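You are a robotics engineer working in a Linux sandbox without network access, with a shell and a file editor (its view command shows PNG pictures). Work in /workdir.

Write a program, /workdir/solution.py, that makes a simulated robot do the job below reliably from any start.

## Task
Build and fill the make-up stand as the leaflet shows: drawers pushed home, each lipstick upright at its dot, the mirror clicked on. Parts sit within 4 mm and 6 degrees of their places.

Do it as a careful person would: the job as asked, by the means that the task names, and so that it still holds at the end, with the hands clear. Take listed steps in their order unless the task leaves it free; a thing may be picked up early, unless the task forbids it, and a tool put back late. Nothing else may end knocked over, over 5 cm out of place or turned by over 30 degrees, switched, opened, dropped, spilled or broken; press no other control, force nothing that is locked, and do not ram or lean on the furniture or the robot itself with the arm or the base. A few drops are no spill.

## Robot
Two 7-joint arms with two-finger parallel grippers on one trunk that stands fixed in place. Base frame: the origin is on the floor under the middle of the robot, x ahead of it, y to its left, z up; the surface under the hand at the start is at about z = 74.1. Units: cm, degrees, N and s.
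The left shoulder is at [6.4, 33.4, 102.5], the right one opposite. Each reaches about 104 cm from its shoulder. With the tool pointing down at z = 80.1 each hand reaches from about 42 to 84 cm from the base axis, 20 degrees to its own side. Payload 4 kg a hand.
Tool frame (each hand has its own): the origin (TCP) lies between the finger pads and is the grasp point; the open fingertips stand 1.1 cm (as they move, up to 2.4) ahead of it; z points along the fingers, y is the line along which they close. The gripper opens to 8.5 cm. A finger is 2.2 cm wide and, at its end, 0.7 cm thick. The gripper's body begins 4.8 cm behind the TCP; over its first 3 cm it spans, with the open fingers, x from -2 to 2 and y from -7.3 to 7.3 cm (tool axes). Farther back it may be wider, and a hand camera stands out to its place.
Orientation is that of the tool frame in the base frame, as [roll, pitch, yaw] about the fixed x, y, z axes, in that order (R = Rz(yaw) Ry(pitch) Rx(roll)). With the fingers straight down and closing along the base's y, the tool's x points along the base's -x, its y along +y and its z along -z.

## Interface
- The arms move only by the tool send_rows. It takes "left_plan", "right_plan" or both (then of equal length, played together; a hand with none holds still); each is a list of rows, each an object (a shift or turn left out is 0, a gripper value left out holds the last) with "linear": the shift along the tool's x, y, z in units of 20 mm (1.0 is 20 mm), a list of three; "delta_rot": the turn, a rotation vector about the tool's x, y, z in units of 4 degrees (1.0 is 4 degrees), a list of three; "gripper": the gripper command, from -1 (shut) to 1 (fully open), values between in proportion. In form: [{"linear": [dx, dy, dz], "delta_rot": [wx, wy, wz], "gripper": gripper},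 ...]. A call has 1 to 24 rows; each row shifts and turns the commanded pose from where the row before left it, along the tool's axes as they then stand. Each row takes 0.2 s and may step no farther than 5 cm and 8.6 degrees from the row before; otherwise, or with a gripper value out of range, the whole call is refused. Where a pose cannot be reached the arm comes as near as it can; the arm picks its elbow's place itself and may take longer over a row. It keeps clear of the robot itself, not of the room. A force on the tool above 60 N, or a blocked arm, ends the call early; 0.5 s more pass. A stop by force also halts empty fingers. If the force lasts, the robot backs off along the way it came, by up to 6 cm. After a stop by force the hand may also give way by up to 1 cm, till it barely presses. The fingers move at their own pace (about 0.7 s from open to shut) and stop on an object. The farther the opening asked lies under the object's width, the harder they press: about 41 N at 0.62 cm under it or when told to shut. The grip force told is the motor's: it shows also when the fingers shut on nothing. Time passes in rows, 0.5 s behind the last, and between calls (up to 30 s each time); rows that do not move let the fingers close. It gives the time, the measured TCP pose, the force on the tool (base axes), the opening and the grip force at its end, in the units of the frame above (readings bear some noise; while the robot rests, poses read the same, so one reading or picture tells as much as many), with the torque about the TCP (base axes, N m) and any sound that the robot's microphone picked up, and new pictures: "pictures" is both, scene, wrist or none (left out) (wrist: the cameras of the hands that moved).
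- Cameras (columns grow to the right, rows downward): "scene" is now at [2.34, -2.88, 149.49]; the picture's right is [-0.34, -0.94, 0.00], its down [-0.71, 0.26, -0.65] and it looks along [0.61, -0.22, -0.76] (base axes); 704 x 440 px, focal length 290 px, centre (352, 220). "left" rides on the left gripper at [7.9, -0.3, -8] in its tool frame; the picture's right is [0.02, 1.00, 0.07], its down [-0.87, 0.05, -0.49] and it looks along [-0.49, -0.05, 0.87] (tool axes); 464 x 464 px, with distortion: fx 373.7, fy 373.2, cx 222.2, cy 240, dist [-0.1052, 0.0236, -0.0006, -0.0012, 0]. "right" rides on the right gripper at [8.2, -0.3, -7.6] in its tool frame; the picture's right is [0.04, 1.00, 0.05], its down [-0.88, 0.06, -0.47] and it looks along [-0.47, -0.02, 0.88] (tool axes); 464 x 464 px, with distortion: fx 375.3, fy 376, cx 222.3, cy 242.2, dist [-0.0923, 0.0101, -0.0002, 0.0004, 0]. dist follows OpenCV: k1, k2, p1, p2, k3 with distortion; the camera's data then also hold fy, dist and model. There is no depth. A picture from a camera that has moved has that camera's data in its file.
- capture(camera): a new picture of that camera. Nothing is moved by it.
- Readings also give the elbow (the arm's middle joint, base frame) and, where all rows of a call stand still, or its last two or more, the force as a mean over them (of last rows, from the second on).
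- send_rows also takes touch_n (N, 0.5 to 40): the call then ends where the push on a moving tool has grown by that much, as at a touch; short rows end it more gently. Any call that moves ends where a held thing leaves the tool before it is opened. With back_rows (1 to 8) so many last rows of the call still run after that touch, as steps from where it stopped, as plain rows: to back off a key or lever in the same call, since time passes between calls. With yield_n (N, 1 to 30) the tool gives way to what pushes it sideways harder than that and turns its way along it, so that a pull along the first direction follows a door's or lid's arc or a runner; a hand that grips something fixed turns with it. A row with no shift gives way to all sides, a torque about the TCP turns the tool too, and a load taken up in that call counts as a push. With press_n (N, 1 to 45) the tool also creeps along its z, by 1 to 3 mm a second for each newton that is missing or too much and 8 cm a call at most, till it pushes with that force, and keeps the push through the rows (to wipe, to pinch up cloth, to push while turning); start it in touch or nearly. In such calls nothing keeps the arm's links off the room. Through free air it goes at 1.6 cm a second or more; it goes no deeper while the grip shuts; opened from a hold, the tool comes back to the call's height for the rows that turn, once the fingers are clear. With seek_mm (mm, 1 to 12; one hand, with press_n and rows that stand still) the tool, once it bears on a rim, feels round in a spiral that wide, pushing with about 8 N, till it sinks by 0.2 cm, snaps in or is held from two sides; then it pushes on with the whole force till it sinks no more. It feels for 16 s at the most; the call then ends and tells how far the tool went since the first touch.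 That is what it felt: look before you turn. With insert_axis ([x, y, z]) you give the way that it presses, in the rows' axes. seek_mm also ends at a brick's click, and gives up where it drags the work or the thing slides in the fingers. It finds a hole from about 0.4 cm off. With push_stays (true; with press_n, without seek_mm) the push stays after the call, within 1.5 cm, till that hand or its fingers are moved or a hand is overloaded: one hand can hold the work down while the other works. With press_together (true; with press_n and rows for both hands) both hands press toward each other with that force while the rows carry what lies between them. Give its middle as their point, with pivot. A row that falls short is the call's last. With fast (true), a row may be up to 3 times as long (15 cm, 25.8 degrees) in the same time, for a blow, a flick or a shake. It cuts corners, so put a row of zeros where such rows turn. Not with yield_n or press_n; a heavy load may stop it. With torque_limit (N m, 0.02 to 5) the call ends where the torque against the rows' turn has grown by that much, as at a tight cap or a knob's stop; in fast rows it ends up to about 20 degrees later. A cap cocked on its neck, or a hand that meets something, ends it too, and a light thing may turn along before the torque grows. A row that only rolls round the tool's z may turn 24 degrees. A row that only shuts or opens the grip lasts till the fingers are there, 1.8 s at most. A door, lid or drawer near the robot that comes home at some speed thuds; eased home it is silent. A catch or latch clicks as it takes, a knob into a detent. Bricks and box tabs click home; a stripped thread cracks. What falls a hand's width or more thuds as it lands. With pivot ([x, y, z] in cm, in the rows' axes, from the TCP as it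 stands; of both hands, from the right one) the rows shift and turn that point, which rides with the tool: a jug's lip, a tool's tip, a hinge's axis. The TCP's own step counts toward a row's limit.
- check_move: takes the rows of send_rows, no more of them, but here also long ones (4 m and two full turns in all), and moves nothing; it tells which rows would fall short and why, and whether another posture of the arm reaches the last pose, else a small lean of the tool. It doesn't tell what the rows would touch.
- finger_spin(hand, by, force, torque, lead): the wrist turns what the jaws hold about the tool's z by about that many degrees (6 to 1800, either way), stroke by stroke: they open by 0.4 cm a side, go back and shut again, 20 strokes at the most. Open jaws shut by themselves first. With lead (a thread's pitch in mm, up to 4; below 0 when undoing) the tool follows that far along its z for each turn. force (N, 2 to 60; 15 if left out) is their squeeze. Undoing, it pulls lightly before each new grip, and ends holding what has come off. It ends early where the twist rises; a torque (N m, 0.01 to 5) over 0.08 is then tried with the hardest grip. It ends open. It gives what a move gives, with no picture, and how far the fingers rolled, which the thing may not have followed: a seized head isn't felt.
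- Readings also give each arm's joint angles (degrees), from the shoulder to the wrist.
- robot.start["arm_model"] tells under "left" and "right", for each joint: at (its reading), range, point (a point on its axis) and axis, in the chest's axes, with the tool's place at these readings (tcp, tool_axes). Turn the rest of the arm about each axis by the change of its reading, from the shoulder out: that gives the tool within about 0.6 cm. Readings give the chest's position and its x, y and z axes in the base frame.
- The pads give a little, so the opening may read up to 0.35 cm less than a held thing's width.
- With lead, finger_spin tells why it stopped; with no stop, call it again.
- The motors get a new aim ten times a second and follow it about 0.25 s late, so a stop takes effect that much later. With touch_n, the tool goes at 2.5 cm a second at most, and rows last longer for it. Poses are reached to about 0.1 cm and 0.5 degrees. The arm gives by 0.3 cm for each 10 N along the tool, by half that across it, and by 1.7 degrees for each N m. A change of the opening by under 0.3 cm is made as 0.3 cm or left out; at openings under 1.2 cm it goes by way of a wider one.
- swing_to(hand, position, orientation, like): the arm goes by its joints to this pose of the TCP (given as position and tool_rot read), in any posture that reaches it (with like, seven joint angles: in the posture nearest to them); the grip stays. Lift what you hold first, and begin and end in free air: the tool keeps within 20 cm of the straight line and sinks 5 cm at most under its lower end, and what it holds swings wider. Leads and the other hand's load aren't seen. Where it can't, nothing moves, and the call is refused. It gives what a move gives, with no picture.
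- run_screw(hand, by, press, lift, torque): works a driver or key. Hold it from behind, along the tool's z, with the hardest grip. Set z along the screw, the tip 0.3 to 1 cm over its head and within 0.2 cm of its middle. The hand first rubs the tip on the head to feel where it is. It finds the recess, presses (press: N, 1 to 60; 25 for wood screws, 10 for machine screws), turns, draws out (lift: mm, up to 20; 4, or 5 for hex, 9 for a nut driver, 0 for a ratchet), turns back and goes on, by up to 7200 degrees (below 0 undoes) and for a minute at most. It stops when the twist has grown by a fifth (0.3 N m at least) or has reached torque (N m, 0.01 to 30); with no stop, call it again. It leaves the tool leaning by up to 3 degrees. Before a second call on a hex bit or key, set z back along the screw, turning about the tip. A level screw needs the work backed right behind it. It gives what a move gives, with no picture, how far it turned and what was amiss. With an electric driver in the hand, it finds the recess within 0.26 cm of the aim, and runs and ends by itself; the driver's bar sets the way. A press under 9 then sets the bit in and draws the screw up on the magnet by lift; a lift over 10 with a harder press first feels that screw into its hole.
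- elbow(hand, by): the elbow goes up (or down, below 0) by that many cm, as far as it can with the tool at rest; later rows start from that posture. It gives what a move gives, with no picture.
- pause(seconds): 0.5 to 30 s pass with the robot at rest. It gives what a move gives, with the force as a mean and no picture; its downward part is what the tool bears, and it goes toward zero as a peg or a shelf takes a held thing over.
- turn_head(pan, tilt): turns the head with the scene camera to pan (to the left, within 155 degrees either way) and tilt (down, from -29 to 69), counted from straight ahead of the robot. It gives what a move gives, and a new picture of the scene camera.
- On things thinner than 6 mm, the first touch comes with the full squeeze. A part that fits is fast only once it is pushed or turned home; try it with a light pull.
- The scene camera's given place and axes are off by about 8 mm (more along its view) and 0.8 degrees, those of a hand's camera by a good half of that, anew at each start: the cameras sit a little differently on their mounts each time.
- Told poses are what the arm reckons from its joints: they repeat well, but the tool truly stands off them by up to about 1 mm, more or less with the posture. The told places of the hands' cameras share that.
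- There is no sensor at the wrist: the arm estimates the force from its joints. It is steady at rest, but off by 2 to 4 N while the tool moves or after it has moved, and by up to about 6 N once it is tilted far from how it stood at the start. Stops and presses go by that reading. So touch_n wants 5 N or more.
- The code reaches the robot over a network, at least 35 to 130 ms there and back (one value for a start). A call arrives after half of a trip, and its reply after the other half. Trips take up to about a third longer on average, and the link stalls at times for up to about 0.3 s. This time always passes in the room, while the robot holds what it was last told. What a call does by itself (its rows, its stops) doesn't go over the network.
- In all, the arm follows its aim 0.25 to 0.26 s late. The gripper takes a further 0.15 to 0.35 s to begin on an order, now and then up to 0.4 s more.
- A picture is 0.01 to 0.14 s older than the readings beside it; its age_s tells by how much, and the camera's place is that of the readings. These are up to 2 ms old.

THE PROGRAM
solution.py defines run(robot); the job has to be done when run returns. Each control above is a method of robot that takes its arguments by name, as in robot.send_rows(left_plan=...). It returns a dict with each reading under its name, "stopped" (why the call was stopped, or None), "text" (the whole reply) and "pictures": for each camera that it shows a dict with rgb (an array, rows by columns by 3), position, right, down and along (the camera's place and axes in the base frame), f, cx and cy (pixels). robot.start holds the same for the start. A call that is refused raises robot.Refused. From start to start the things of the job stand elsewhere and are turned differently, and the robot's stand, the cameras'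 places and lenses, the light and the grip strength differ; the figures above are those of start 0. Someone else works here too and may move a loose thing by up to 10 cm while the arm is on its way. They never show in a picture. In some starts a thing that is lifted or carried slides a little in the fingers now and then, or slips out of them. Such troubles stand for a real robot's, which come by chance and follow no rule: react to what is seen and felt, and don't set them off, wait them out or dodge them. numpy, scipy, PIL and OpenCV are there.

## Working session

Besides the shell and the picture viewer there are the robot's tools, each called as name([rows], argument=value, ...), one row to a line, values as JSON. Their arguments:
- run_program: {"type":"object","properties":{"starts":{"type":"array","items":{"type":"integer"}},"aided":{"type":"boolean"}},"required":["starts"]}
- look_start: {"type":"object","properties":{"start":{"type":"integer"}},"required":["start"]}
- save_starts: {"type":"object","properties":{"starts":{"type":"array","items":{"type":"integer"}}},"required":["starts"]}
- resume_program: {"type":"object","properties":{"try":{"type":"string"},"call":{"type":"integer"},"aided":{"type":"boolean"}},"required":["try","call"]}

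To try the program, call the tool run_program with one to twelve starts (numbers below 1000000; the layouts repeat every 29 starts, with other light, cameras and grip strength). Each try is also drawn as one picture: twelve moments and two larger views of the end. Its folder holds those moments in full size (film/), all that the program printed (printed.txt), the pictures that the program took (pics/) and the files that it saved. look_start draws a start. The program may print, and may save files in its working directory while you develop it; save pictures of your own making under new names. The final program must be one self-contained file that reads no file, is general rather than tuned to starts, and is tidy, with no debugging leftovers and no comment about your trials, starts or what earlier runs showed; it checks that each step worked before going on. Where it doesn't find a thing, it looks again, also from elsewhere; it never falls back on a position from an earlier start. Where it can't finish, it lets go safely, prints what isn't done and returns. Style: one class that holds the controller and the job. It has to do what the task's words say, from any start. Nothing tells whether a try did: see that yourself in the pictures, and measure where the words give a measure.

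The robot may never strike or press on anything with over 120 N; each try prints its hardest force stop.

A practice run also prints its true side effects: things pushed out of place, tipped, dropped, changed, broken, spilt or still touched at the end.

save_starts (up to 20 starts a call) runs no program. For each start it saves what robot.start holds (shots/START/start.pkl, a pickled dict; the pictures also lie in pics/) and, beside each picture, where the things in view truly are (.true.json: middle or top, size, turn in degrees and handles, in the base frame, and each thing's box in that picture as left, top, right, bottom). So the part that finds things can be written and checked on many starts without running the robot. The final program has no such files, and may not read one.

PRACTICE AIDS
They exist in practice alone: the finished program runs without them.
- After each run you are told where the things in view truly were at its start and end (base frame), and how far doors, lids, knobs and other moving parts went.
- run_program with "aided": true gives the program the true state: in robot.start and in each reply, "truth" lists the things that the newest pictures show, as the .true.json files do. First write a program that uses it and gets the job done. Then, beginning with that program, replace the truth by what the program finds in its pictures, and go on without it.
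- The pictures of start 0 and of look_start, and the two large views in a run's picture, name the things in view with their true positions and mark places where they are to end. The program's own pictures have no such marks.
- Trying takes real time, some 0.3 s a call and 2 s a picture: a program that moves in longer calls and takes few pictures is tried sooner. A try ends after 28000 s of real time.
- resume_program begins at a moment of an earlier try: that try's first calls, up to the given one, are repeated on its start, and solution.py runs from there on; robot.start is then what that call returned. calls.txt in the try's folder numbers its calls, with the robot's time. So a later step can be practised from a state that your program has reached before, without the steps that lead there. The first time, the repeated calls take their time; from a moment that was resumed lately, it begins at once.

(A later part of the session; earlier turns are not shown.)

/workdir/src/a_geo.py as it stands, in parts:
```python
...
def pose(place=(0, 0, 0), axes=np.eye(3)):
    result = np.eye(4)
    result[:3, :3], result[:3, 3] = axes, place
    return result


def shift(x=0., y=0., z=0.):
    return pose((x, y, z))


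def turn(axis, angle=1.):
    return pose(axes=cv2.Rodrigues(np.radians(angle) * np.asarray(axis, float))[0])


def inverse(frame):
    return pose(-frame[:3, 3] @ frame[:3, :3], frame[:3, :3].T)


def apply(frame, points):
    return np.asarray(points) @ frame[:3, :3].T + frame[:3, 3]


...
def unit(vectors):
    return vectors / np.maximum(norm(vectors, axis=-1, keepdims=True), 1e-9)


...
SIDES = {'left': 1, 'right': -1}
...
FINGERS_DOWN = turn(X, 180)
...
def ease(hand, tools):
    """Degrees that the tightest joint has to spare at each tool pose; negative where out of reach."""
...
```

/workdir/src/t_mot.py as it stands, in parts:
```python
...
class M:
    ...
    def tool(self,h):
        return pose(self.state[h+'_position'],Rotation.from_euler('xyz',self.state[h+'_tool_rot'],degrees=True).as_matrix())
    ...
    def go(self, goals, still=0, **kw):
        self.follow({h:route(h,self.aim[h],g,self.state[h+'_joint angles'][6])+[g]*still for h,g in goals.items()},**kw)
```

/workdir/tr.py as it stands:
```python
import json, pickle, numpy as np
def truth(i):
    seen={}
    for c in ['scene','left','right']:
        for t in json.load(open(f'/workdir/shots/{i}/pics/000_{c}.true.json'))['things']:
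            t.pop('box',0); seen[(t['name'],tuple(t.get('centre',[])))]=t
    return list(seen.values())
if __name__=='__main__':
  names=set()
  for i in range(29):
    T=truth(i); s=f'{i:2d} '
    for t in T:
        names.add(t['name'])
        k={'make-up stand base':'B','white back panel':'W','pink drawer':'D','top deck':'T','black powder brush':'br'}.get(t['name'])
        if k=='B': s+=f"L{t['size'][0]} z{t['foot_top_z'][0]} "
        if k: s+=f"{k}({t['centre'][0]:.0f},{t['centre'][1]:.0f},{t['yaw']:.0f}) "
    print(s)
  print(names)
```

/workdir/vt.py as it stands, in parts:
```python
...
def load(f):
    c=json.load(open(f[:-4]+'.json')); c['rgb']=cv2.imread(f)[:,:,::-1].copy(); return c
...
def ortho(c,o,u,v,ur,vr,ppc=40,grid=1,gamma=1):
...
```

View /workdir/v/a.jpg

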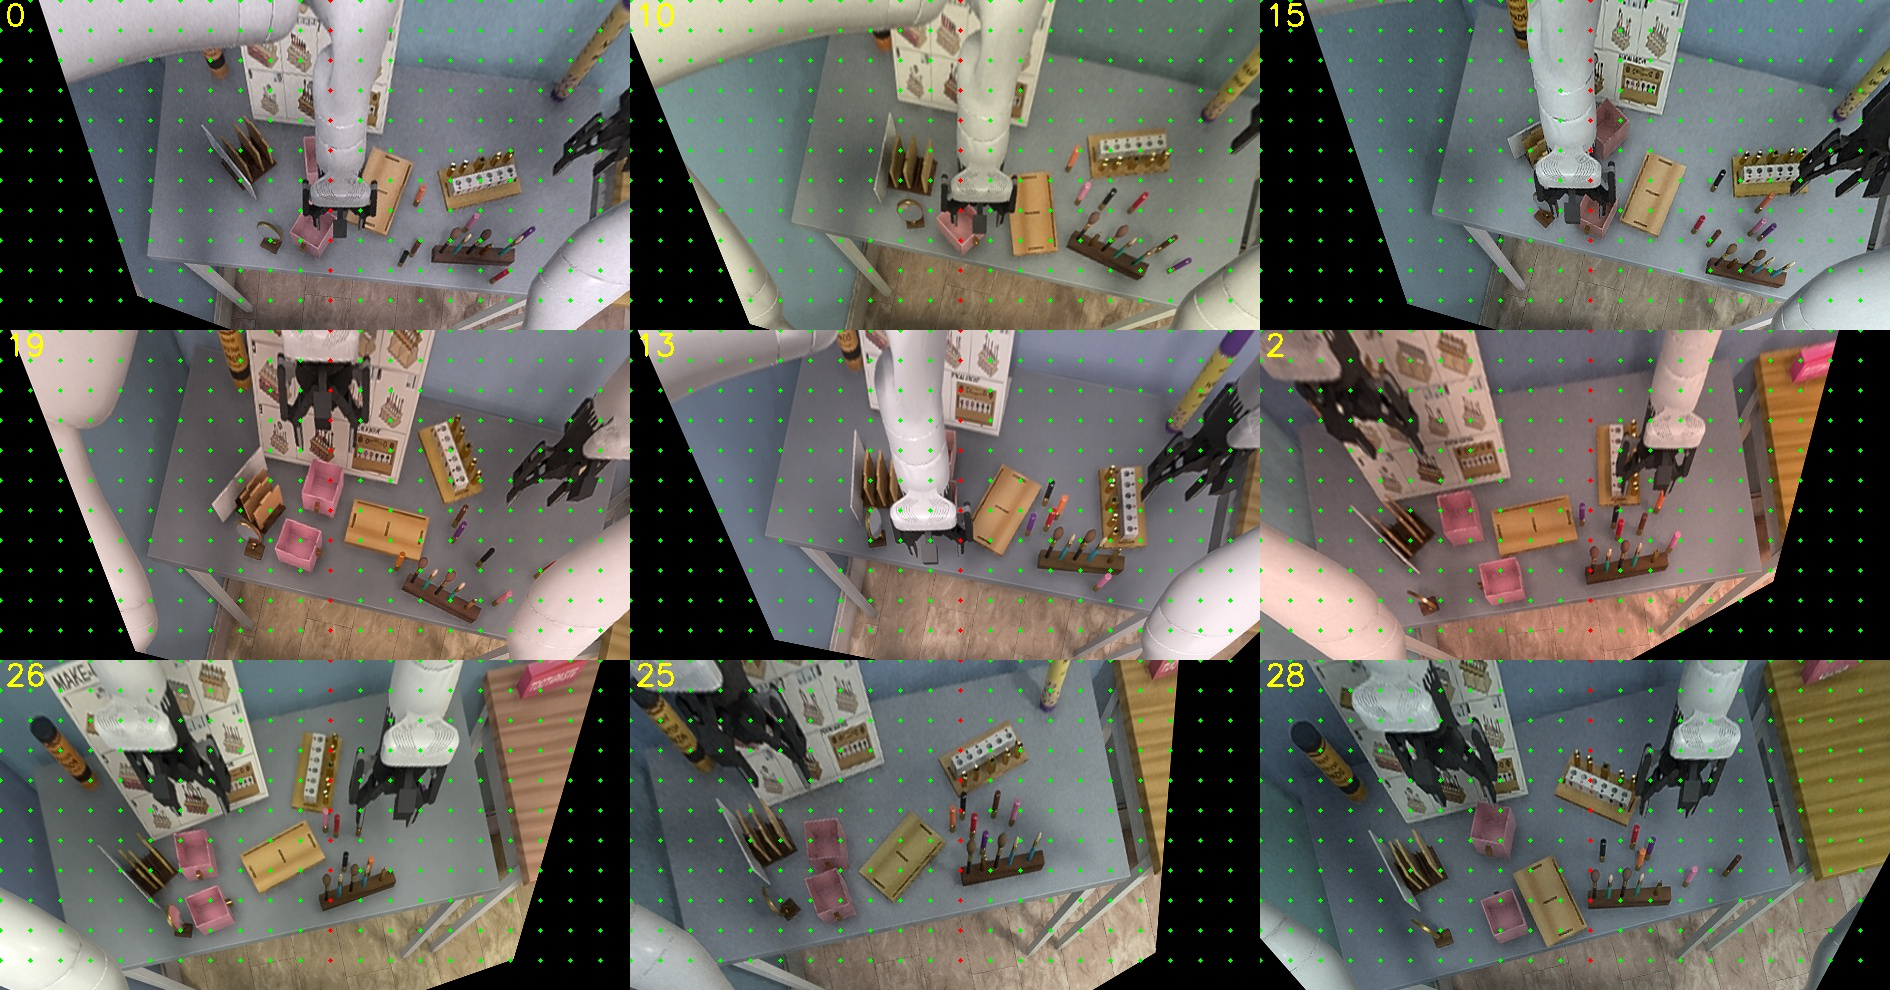

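```bash
cd /workdir && cat > e1.py <<'EOF'
def run(robot):
    m=M(robot); m.D.append(robot.start)
    rng=np.random.default_rng(int(robot.start['pictures']['left']['f']*10))
    cam={}
    for h in SIDES:
        c=robot.start['pictures'][h]; cam[h]=inverse(m.tool(h))@pose(c['position'],np.array([c['right'],c['down'],c['along']]).T)
    m.go({h:shift(0,0,110-m.aim[h][2,3])@m.aim[h] for h in SIDES},still=5,opening=3.5,pictures='wrist')
    def at(h,y,roll=0,x=55,z=110): return shift(x,y*SIDES[h],z)@turn(X,roll)@turn(Y,-38)@FINGERS_DOWN
    m.go({'left':at('left',8),'right':at('right',52)},still=2,opening=8.5,pictures='wrist')
    m.go({'left':at('left',43,15),'right':at('right',8)},still=2,pictures='wrist')
    m.go({'left':at('left',28),'right':at('right',30)},still=2,pictures='wrist')
    T={}
    for s in m.D:
        for t in s['truth']: T.setdefault(t['name'],t)
    def look(h,tgt,dist,zmin):
        for k in range(5000):
            R=turn(Z,rng.uniform(-90,90))@turn(Y,-rng.uniform(0,45))@FINGERS_DOWN@turn(Z,rng.uniform(-180,180))
            C=R@cam[h]; d=C[:3,:3]@unit(np.array([0,-.12,1]))
            if d[2]>-.55: continue
            g=pose(np.array(tgt)-d*(dist+k/500)-C[:3,3])@R
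            if g[2,3]<zmin or (g@cam[h])[2,3]<zmin+2: continue
            up=shift(0,0,max(0,97-g[2,3]))@g
            if ease(h,[g,up]).min()>12: break
        else: print('none',h,tgt); return
        m.go({h:shift(0,0,max(0,97-m.aim[h][2,3]))@m.aim[h]})
        m.go({h:up},opening=rng.choice([8.5,8.5,5,2]))
        m.go({h:g},still=2,pictures='wrist')
    park={h:shift(42,44*s,110)@turn(Y,-15)@FINGERS_DOWN for h,s in SIDES.items()}
    m.go(park)
    m.D.append(robot.turn_head(pan=robot.start['head pan, tilt'][0],tilt=50))
    def pt(n,x=0,y=0,z=0):
        t=T[n]; return apply(pose(t['centre'])@turn(Z,t['yaw']),[x,y,z])
    for n,x,d in (('make-up stand base',0,28),('make-up stand base',-6,20),('upright panel',0,22),('upright panel',-4,22),('white back panel',0,27),('pink drawer',0,22),('pink drawer',0,20)):
        look('left',pt(n,x),d,90)
    m.go({'left':shift(0,0,10)@m.aim['left']}); m.go(park)
    for n,x,d in (('make-up stand base',0,28),('make-up stand base',6,20),('top deck',0,28),('top deck',-6,18),('top deck',6,18),('top deck',0,17),('teal shadow brush',0,26),('teal shadow brush',0,22),('teal shadow brush',0,22)):
        look('right',pt(n,x),d,91 if n!='top deck' else 86)
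    for s in m.D:
        for c in s['pictures'].values(): c['rgb']=cv2.imencode('.png',c['rgb'])[1]
    pickle.dump(m.D,open('survey.pkl','wb'))
EOF
cat src/a_geo.py src/t_mot.py e1.py > solution.py; rm -rf runs/007*
```

```text
(no output)
```

run_program(starts=[0,3,4,7,17,22], aided=true)

```text
start 0: the program ran to its end; ended at 128 s after 61 calls; force stops 0; side effects: none; picture: runs/008_start0/film.png
truly, at the start (base frame, cm): make-up stand base middle [65.2, -16.5, 74.8], turned 160.0 degrees; upright panel middle [72.3, 28.7, 78.0], turned 129.0 degrees; upright panel middle [75.9, 25.0, 78.0], turned 129.0 degrees; upright panel middle [78.3, 22.0, 78.0], turned 129.0 degrees; white back panel middle [71.1, 31.0, 77.6], turned -141.0 degrees; pink drawer middle [50.4, 5.2, 76.7], turned -121.0 degrees; pink drawer middle [72.1, 2.3, 76.7], turned -85.0 degrees; top deck middle [69.4, -49.9, 75.9], turned -76.0 degrees; ruby lipstick middle [36.5, -54.4, 77.5], turned 29.0 degrees; rose lipstick middle [53.4, -45.1, 77.5], turned 79.0 degrees; coral lipstick middle [61.9, -28.7, 77.5], turned 40.0 degrees; plum lipstick middle [49.6, -62.4, 77.5], turned -172.0 degrees; cocoa lipstick middle [45.1, -27.3, 77.5], turned -4.0 degrees; onyx lipstick middle [41.9, -23.6, 77.5], turned -83.0 degrees; black powder brush middle [44.7, -36.0, 80.9], turned 147.0 degrees; teal shadow brush middle [44.5, -40.3, 80.1], turned 172.0 degrees
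truly, at the end (base frame, cm): make-up stand base middle [65.2, -16.5, 74.8], turned 160.0 degrees; upright panel middle [72.3, 28.7, 78.0], turned 129.0 degrees; upright panel middle [75.9, 25.0, 78.0], turned 129.0 degrees; upright panel middle [78.3, 22.0, 78.0], turned 129.0 degrees; white back panel middle [71.1, 31.0, 77.6], turned -141.0 degrees; pink drawer middle [50.4, 5.2, 76.7], turned -121.0 degrees; pink drawer middle [72.1, 2.3, 76.7], turned -85.0 degrees; top deck middle [69.4, -49.9, 75.9], turned -76.0 degrees; ruby lipstick middle [36.5, -54.4, 77.5], turned 29.0 degrees; rose lipstick middle [53.4, -45.1, 77.5], turned 79.0 degrees; coral lipstick middle [61.9, -28.7, 77.5], turned 40.0 degrees; plum lipstick middle [49.6, -62.4, 77.5], turned -172.0 degrees; cocoa lipstick middle [45.1, -27.3, 77.5], turned -4.0 degrees; onyx lipstick middle [41.9, -23.6, 77.5], turned -83.0 degrees; black powder brush middle [44.7, -36.0, 80.9], turned 147.0 degrees; teal shadow brush middle [44.5, -40.3, 80.1], turned 172.0 degrees

start 3: the program ran to its end; ended at 112 s after 58 calls; force stops 0; side effects: none; picture: runs/008_start3/film.png
truly, at the start (base frame, cm): make-up stand base middle [72.0, -0.1, 74.8], turned -87.0 degrees; upright panel middle [75.0, 46.1, 78.0], turned 78.0 degrees; upright panel middle [74.2, 42.3, 78.0], turned 78.0 degrees; upright panel middle [73.3, 38.6, 78.0], turned 78.0 degrees; white back panel middle [75.8, 49.8, 77.6], turned 168.0 degrees; pink drawer middle [53.3, 7.8, 76.7], turned -66.0 degrees; pink drawer middle [71.8, 25.8, 76.7], turned -13.0 degrees; top deck middle [74.5, -37.0, 75.9], turned 76.0 degrees; ruby lipstick middle [56.8, -6.8, 77.5], turned -132.0 degrees; rose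 lipstick middle [63.1, -18.2, 77.5], turned -139.0 degrees; coral lipstick middle [63.8, -32.9, 77.5], turned 57.0 degrees; plum lipstick middle [62.1, -44.4, 77.5], turned 23.0 degrees; cocoa lipstick middle [56.8, -16.6, 77.5], turned -79.0 degrees; onyx lipstick middle [60.2, -30.4, 77.5], turned -50.0 degrees; black powder brush middle [51.6, -12.1, 80.9], turned -61.0 degrees; teal shadow brush middle [49.0, -31.1, 80.1], turned -165.0 degrees
truly, at the end (base frame, cm): make-up stand base middle [72.0, -0.1, 74.8], turned -87.0 degrees; upright panel middle [75.0, 46.1, 78.0], turned 78.0 degrees; upright panel middle [74.2, 42.3, 78.0], turned 78.0 degrees; upright panel middle [73.3, 38.6, 78.0], turned 78.0 degrees; white back panel middle [75.8, 49.8, 77.6], turned 168.0 degrees; pink drawer middle [53.3, 7.8, 76.7], turned -66.0 degrees; pink drawer middle [71.8, 25.8, 76.7], turned -13.0 degrees; top deck middle [74.5, -37.0, 75.9], turned 76.0 degrees; ruby lipstick middle [56.8, -6.8, 77.5], turned -132.0 degrees; rose lipstick middle [63.1, -18.2, 77.5], turned -139.0 degrees; coral lipstick middle [63.8, -32.9, 77.5], turned 57.0 degrees; plum lipstick middle [62.1, -44.4, 77.5], turned 23.0 degrees; cocoa lipstick middle [56.8, -16.6, 77.5], turned -79.0 degrees; onyx lipstick middle [60.2, -30.4, 77.5], turned -50.0 degrees; black powder brush middle [51.6, -12.1, 80.9], turned -61.0 degrees; teal shadow brush middle [49.0, -31.1, 80.1], turned -165.0 degrees

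start 4: the program ran to its end; ended at 118 s after 58 calls; force stops 0; side effects: none; picture: runs/008_start4/film.png
truly, at the start (base frame, cm): make-up stand base middle [73.0, -6.4, 73.9], turned 172.0 degrees; upright panel middle [63.2, 40.1, 77.2], turned 101.0 degrees; upright panel middle [63.9, 36.2, 77.2], turned 101.0 degrees; upright panel middle [64.7, 32.4, 77.2], turned 101.0 degrees; white back panel middle [62.4, 43.9, 76.9], turned -169.0 degrees; pink drawer middle [48.3, 10.4, 75.9], turned -168.0 degrees; pink drawer middle [62.1, 17.3, 75.9], turned 167.0 degrees; top deck middle [75.7, -40.4, 75.1], turned -55.0 degrees; ruby lipstick middle [62.0, -17.3, 76.8], turned -80.0 degrees; rose lipstick middle [58.5, -27.6, 76.8], turned -75.0 degrees; coral lipstick middle [44.0, -37.4, 76.8], turned -60.0 degrees; plum lipstick middle [77.4, -19.0, 76.8], turned -104.0 degrees; cocoa lipstick middle [59.1, -41.4, 76.8], turned -115.0 degrees; onyx lipstick middle [51.4, -32.1, 76.8], turned -53.0 degrees; black powder brush middle [48.8, -8.0, 80.2], turned 79.0 degrees; teal shadow brush middle [47.7, -12.2, 79.4], turned -125.0 degrees
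truly, at the end (base frame, cm): make-up stand base middle [73.0, -6.4, 73.9], turned 172.0 degrees; upright panel middle [63.2, 40.1, 77.2], turned 101.0 degrees; upright panel middle [63.9, 36.2, 77.2], turned 101.0 degrees; upright panel middle [64.7, 32.4, 77.2], turned 101.0 degrees; white back panel middle [62.4, 43.9, 76.9], turned -169.0 degrees; pink drawer middle [48.3, 10.4, 75.9], turned -168.0 degrees; pink drawer middle [62.1, 17.3, 75.9], turned 167.0 degrees; top deck middle [75.7, -40.4, 75.1], turned -55.0 degrees; ruby lipstick middle [62.0, -17.3, 76.8], turned -80.0 degrees; rose lipstick middle [58.5, -27.6, 76.8], turned -75.0 degrees; coral lipstick middle [44.0, -37.4, 76.8], turned -60.0 degrees; plum lipstick middle [77.4, -19.0, 76.8], turned -104.0 degrees; cocoa lipstick middle [59.1, -41.4, 76.8], turned -115.0 degrees; onyx lipstick middle [51.4, -32.1, 76.8], turned -53.0 degrees; black powder brush middle [48.8, -8.0, 80.2], turned 79.0 degrees; teal shadow brush middle [47.7, -12.2, 79.4], turned -125.0 degrees

start 7: the program ran to its end; ended at 129 s after 63 calls; force stops 0; side effects: none; picture: runs/008_start7/film.png
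truly, at the start (base frame, cm): make-up stand base middle [70.4, 16.1, 74.9], turned 101.0 degrees; upright panel middle [50.9, 52.9, 78.2], turned 118.0 degrees; upright panel middle [52.7, 49.5, 78.2], turned 118.0 degrees; upright panel middle [54.6, 46.1, 78.2], turned 118.0 degrees; white back panel middle [47.1, 57.9, 77.4], turned -157.0 degrees; pink drawer middle [50.5, 22.3, 76.9], turned 18.0 degrees; pink drawer middle [63.6, 35.5, 76.9], turned -74.0 degrees; top deck middle [77.4, -12.9, 76.1], turned 121.0 degrees; ruby lipstick middle [54.8, -13.7, 77.8], turned -156.0 degrees; rose lipstick middle [58.6, 0.7, 77.8], turned -40.0 degrees; coral lipstick middle [59.4, -4.6, 77.8], turned -16.0 degrees; plum lipstick middle [63.4, -16.4, 77.8], turned 56.0 degrees; cocoa lipstick middle [58.7, -22.4, 77.8], turned -151.0 degrees; onyx lipstick middle [56.0, -7.0, 77.8], turned 70.0 degrees; black powder brush middle [47.1, -3.3, 81.1], turned 165.0 degrees; teal shadow brush middle [52.3, -21.9, 80.4], turned -164.0 degrees
truly, at the end (base frame, cm): make-up stand base middle [70.4, 16.1, 74.9], turned 101.0 degrees; upright panel middle [50.9, 52.9, 78.2], turned 118.0 degrees; upright panel middle [52.7, 49.5, 78.2], turned 118.0 degrees; upright panel middle [54.6, 46.1, 78.2], turned 118.0 degrees; white back panel middle [47.1, 57.9, 77.4], turned -157.0 degrees; pink drawer middle [50.5, 22.3, 76.9], turned 18.0 degrees; pink drawer middle [63.6, 35.5, 76.9], turned -74.0 degrees; top deck middle [77.4, -12.9, 76.1], turned 121.0 degrees; ruby lipstick middle [54.8, -13.7, 77.8], turned -156.0 degrees; rose lipstick middle [58.6, 0.7, 77.8], turned -40.0 degrees; coral lipstick middle [59.4, -4.6, 77.8], turned -16.0 degrees; plum lipstick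 middle [63.4, -16.4, 77.8], turned 56.0 degrees; cocoa lipstick middle [58.7, -22.4, 77.8], turned -151.0 degrees; onyx lipstick middle [56.0, -7.0, 77.8], turned 70.0 degrees; black powder brush middle [47.1, -3.3, 81.1], turned 165.0 degrees; teal shadow brush middle [52.3, -21.9, 80.4], turned -164.0 degrees

start 17: the program ran to its end; ended at 124 s after 61 calls; force stops 0; side effects: none; picture: runs/008_start17/film.png
truly, at the start (base frame, cm): make-up stand base middle [64.3, -4.4, 75.3], turned -26.0 degrees; upright panel middle [77.5, 39.1, 78.5], turned 79.0 degrees; upright panel middle [75.8, 34.3, 78.5], turned 79.0 degrees; upright panel middle [75.1, 30.6, 78.5], turned 79.0 degrees; white back panel middle [77.3, 41.7, 78.1], turned 169.0 degrees; pink drawer middle [65.8, 19.3, 77.2], turned -108.0 degrees; pink drawer middle [80.7, 16.2, 77.2], turned -92.0 degrees; top deck middle [73.7, -38.3, 76.4], turned -87.0 degrees; ruby lipstick middle [63.9, -30.4, 78.0], turned -10.0 degrees; rose lipstick middle [58.1, -23.4, 78.0], turned 120.0 degrees; coral lipstick middle [54.1, -43.4, 78.0], turned -61.0 degrees; plum lipstick middle [54.6, -20.8, 78.0], turned -63.0 degrees; cocoa lipstick middle [71.2, -55.3, 78.0], turned 14.0 degrees; onyx lipstick middle [56.8, -48.1, 78.0], turned -124.0 degrees; black powder brush middle [43.0, -30.1, 81.3], turned -95.0 degrees; teal shadow brush middle [43.8, -34.3, 80.6], turned -109.0 degrees
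truly, at the end (base frame, cm): make-up stand base middle [64.3, -4.4, 75.3], turned -26.0 degrees; upright panel middle [77.5, 39.1, 78.5], turned 79.0 degrees; upright panel middle [75.8, 34.3, 78.5], turned 79.0 degrees; upright panel middle [75.1, 30.6, 78.5], turned 79.0 degrees; white back panel middle [77.3, 41.7, 78.1], turned 169.0 degrees; pink drawer middle [65.8, 19.3, 77.2], turned -108.0 degrees; pink drawer middle [80.7, 16.2, 77.2], turned -92.0 degrees; top deck middle [73.7, -38.3, 76.4], turned -87.0 degrees; ruby lipstick middle [63.9, -30.4, 78.0], turned -10.0 degrees; rose lipstick middle [58.1, -23.4, 78.0], turned 120.0 degrees; coral lipstick middle [54.1, -43.4, 78.0], turned -61.0 degrees; plum lipstick middle [54.6, -20.8, 78.0], turned -63.0 degrees; cocoa lipstick middle [71.2, -55.3, 78.0], turned 14.0 degrees; onyx lipstick middle [56.8, -48.1, 78.0], turned -124.0 degrees; black powder brush middle [43.0, -30.1, 81.3], turned -95.0 degrees; teal shadow brush middle [43.8, -34.3, 80.6], turned -109.0 degrees

start 22: the program ran to its end; ended at 142 s after 65 calls; force stops 0; side effects: none; picture: runs/008_start22/film.png
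truly, at the start (base frame, cm): make-up stand base middle [57.9, -9.9, 74.2], turned -30.0 degrees; upright panel middle [66.7, 33.9, 77.5], turned 81.0 degrees; upright panel middle [66.5, 27.9, 77.5], turned 82.0 degrees; upright panel middle [65.9, 24.0, 77.5], turned 82.0 degrees; white back panel middle [66.6, 36.0, 77.1], turned 171.0 degrees; pink drawer middle [58.8, 8.3, 76.2], turned -88.0 degrees; pink drawer middle [74.0, 7.2, 76.2], turned 170.0 degrees; top deck middle [71.6, -38.0, 75.3], turned 159.0 degrees; ruby lipstick middle [52.2, -41.9, 77.1], turned 173.0 degrees; rose lipstick middle [52.9, -24.6, 77.1], turned -117.0 degrees; coral lipstick middle [54.0, -33.5, 77.1], turned -134.0 degrees; plum lipstick middle [49.9, -50.1, 77.1], turned -165.0 degrees; cocoa lipstick middle [49.9, -27.9, 77.1], turned -44.0 degrees; onyx lipstick middle [70.9, -53.7, 77.1], turned 174.0 degrees; black powder brush middle [42.1, -31.1, 80.5], turned 49.0 degrees; teal shadow brush middle [42.4, -35.5, 79.7], turned -105.0 degrees
truly, at the end (base frame, cm): make-up stand base middle [57.9, -9.9, 74.2], turned -30.0 degrees; upright panel middle [66.7, 33.9, 77.5], turned 81.0 degrees; upright panel middle [66.5, 27.9, 77.5], turned 82.0 degrees; upright panel middle [65.9, 24.0, 77.5], turned 82.0 degrees; white back panel middle [66.6, 36.0, 77.1], turned 171.0 degrees; pink drawer middle [58.8, 8.3, 76.2], turned -88.0 degrees; pink drawer middle [74.0, 7.2, 76.2], turned 170.0 degrees; top deck middle [71.6, -38.0, 75.3], turned 159.0 degrees; ruby lipstick middle [52.2, -41.9, 77.1], turned 173.0 degrees; rose lipstick middle [52.9, -24.6, 77.1], turned -117.0 degrees; coral lipstick middle [54.0, -33.5, 77.1], turned -134.0 degrees; plum lipstick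 middle [49.9, -50.1, 77.1], turned -165.0 degrees; cocoa lipstick middle [49.9, -27.9, 77.1], turned -44.0 degrees; black powder brush middle [42.1, -31.1, 80.5], turned 49.0 degrees; teal shadow brush middle [42.4, -35.5, 79.7], turned -105.0 degrees; teal shadow brush middle [43.0, -44.5, 79.7], turned -153.0 degrees
```

```bash
cd /workdir && cat >> vt.py <<'EOF'
def survey(i,run='008'):
    D=pickle.load(open(f'/workdir/runs/{run}_start{i}/survey.pkl','rb'))
    for s in D:
        for c in s['pictures'].values(): c['rgb']=cv2.imdecode(c['rgb'],1)
    return D
EOF
python - <<'EOF'
from vt import *
from tr import truth
ims=[]
for i in (0,17):
    D=survey(i);T={t['name']:t for t in truth(i)}
    for k,n,z in ((13,'make-up stand base',1.35),(15,'top deck',.8),(15,'top deck',3.)):
        t=T[n];a=np.radians(t['yaw']);c=D[k]['pictures']['right']
        ims.append(ortho(c,t['centre'][:2]+[t['foot_top_z'][0]+z],[np.cos(a),np.sin(a),0],[np.sin(a),-np.cos(a),0],(-14.5,14.5),(-9,9),22))
cv2.imwrite('v/a.jpg',np.vstack([np.hstack(ims[i:i+3]) for i in (0,3)]+[cv2.resize(np.hstack([survey(i)[k]['pictures']['right']['rgb'][:,:,::-1] for i,k in ((0,16),(17,18),(22,18))]),(ims[0].shape[1]*3,ims[0].shape[1]))]))
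EOF
```

```text
(no output)
```

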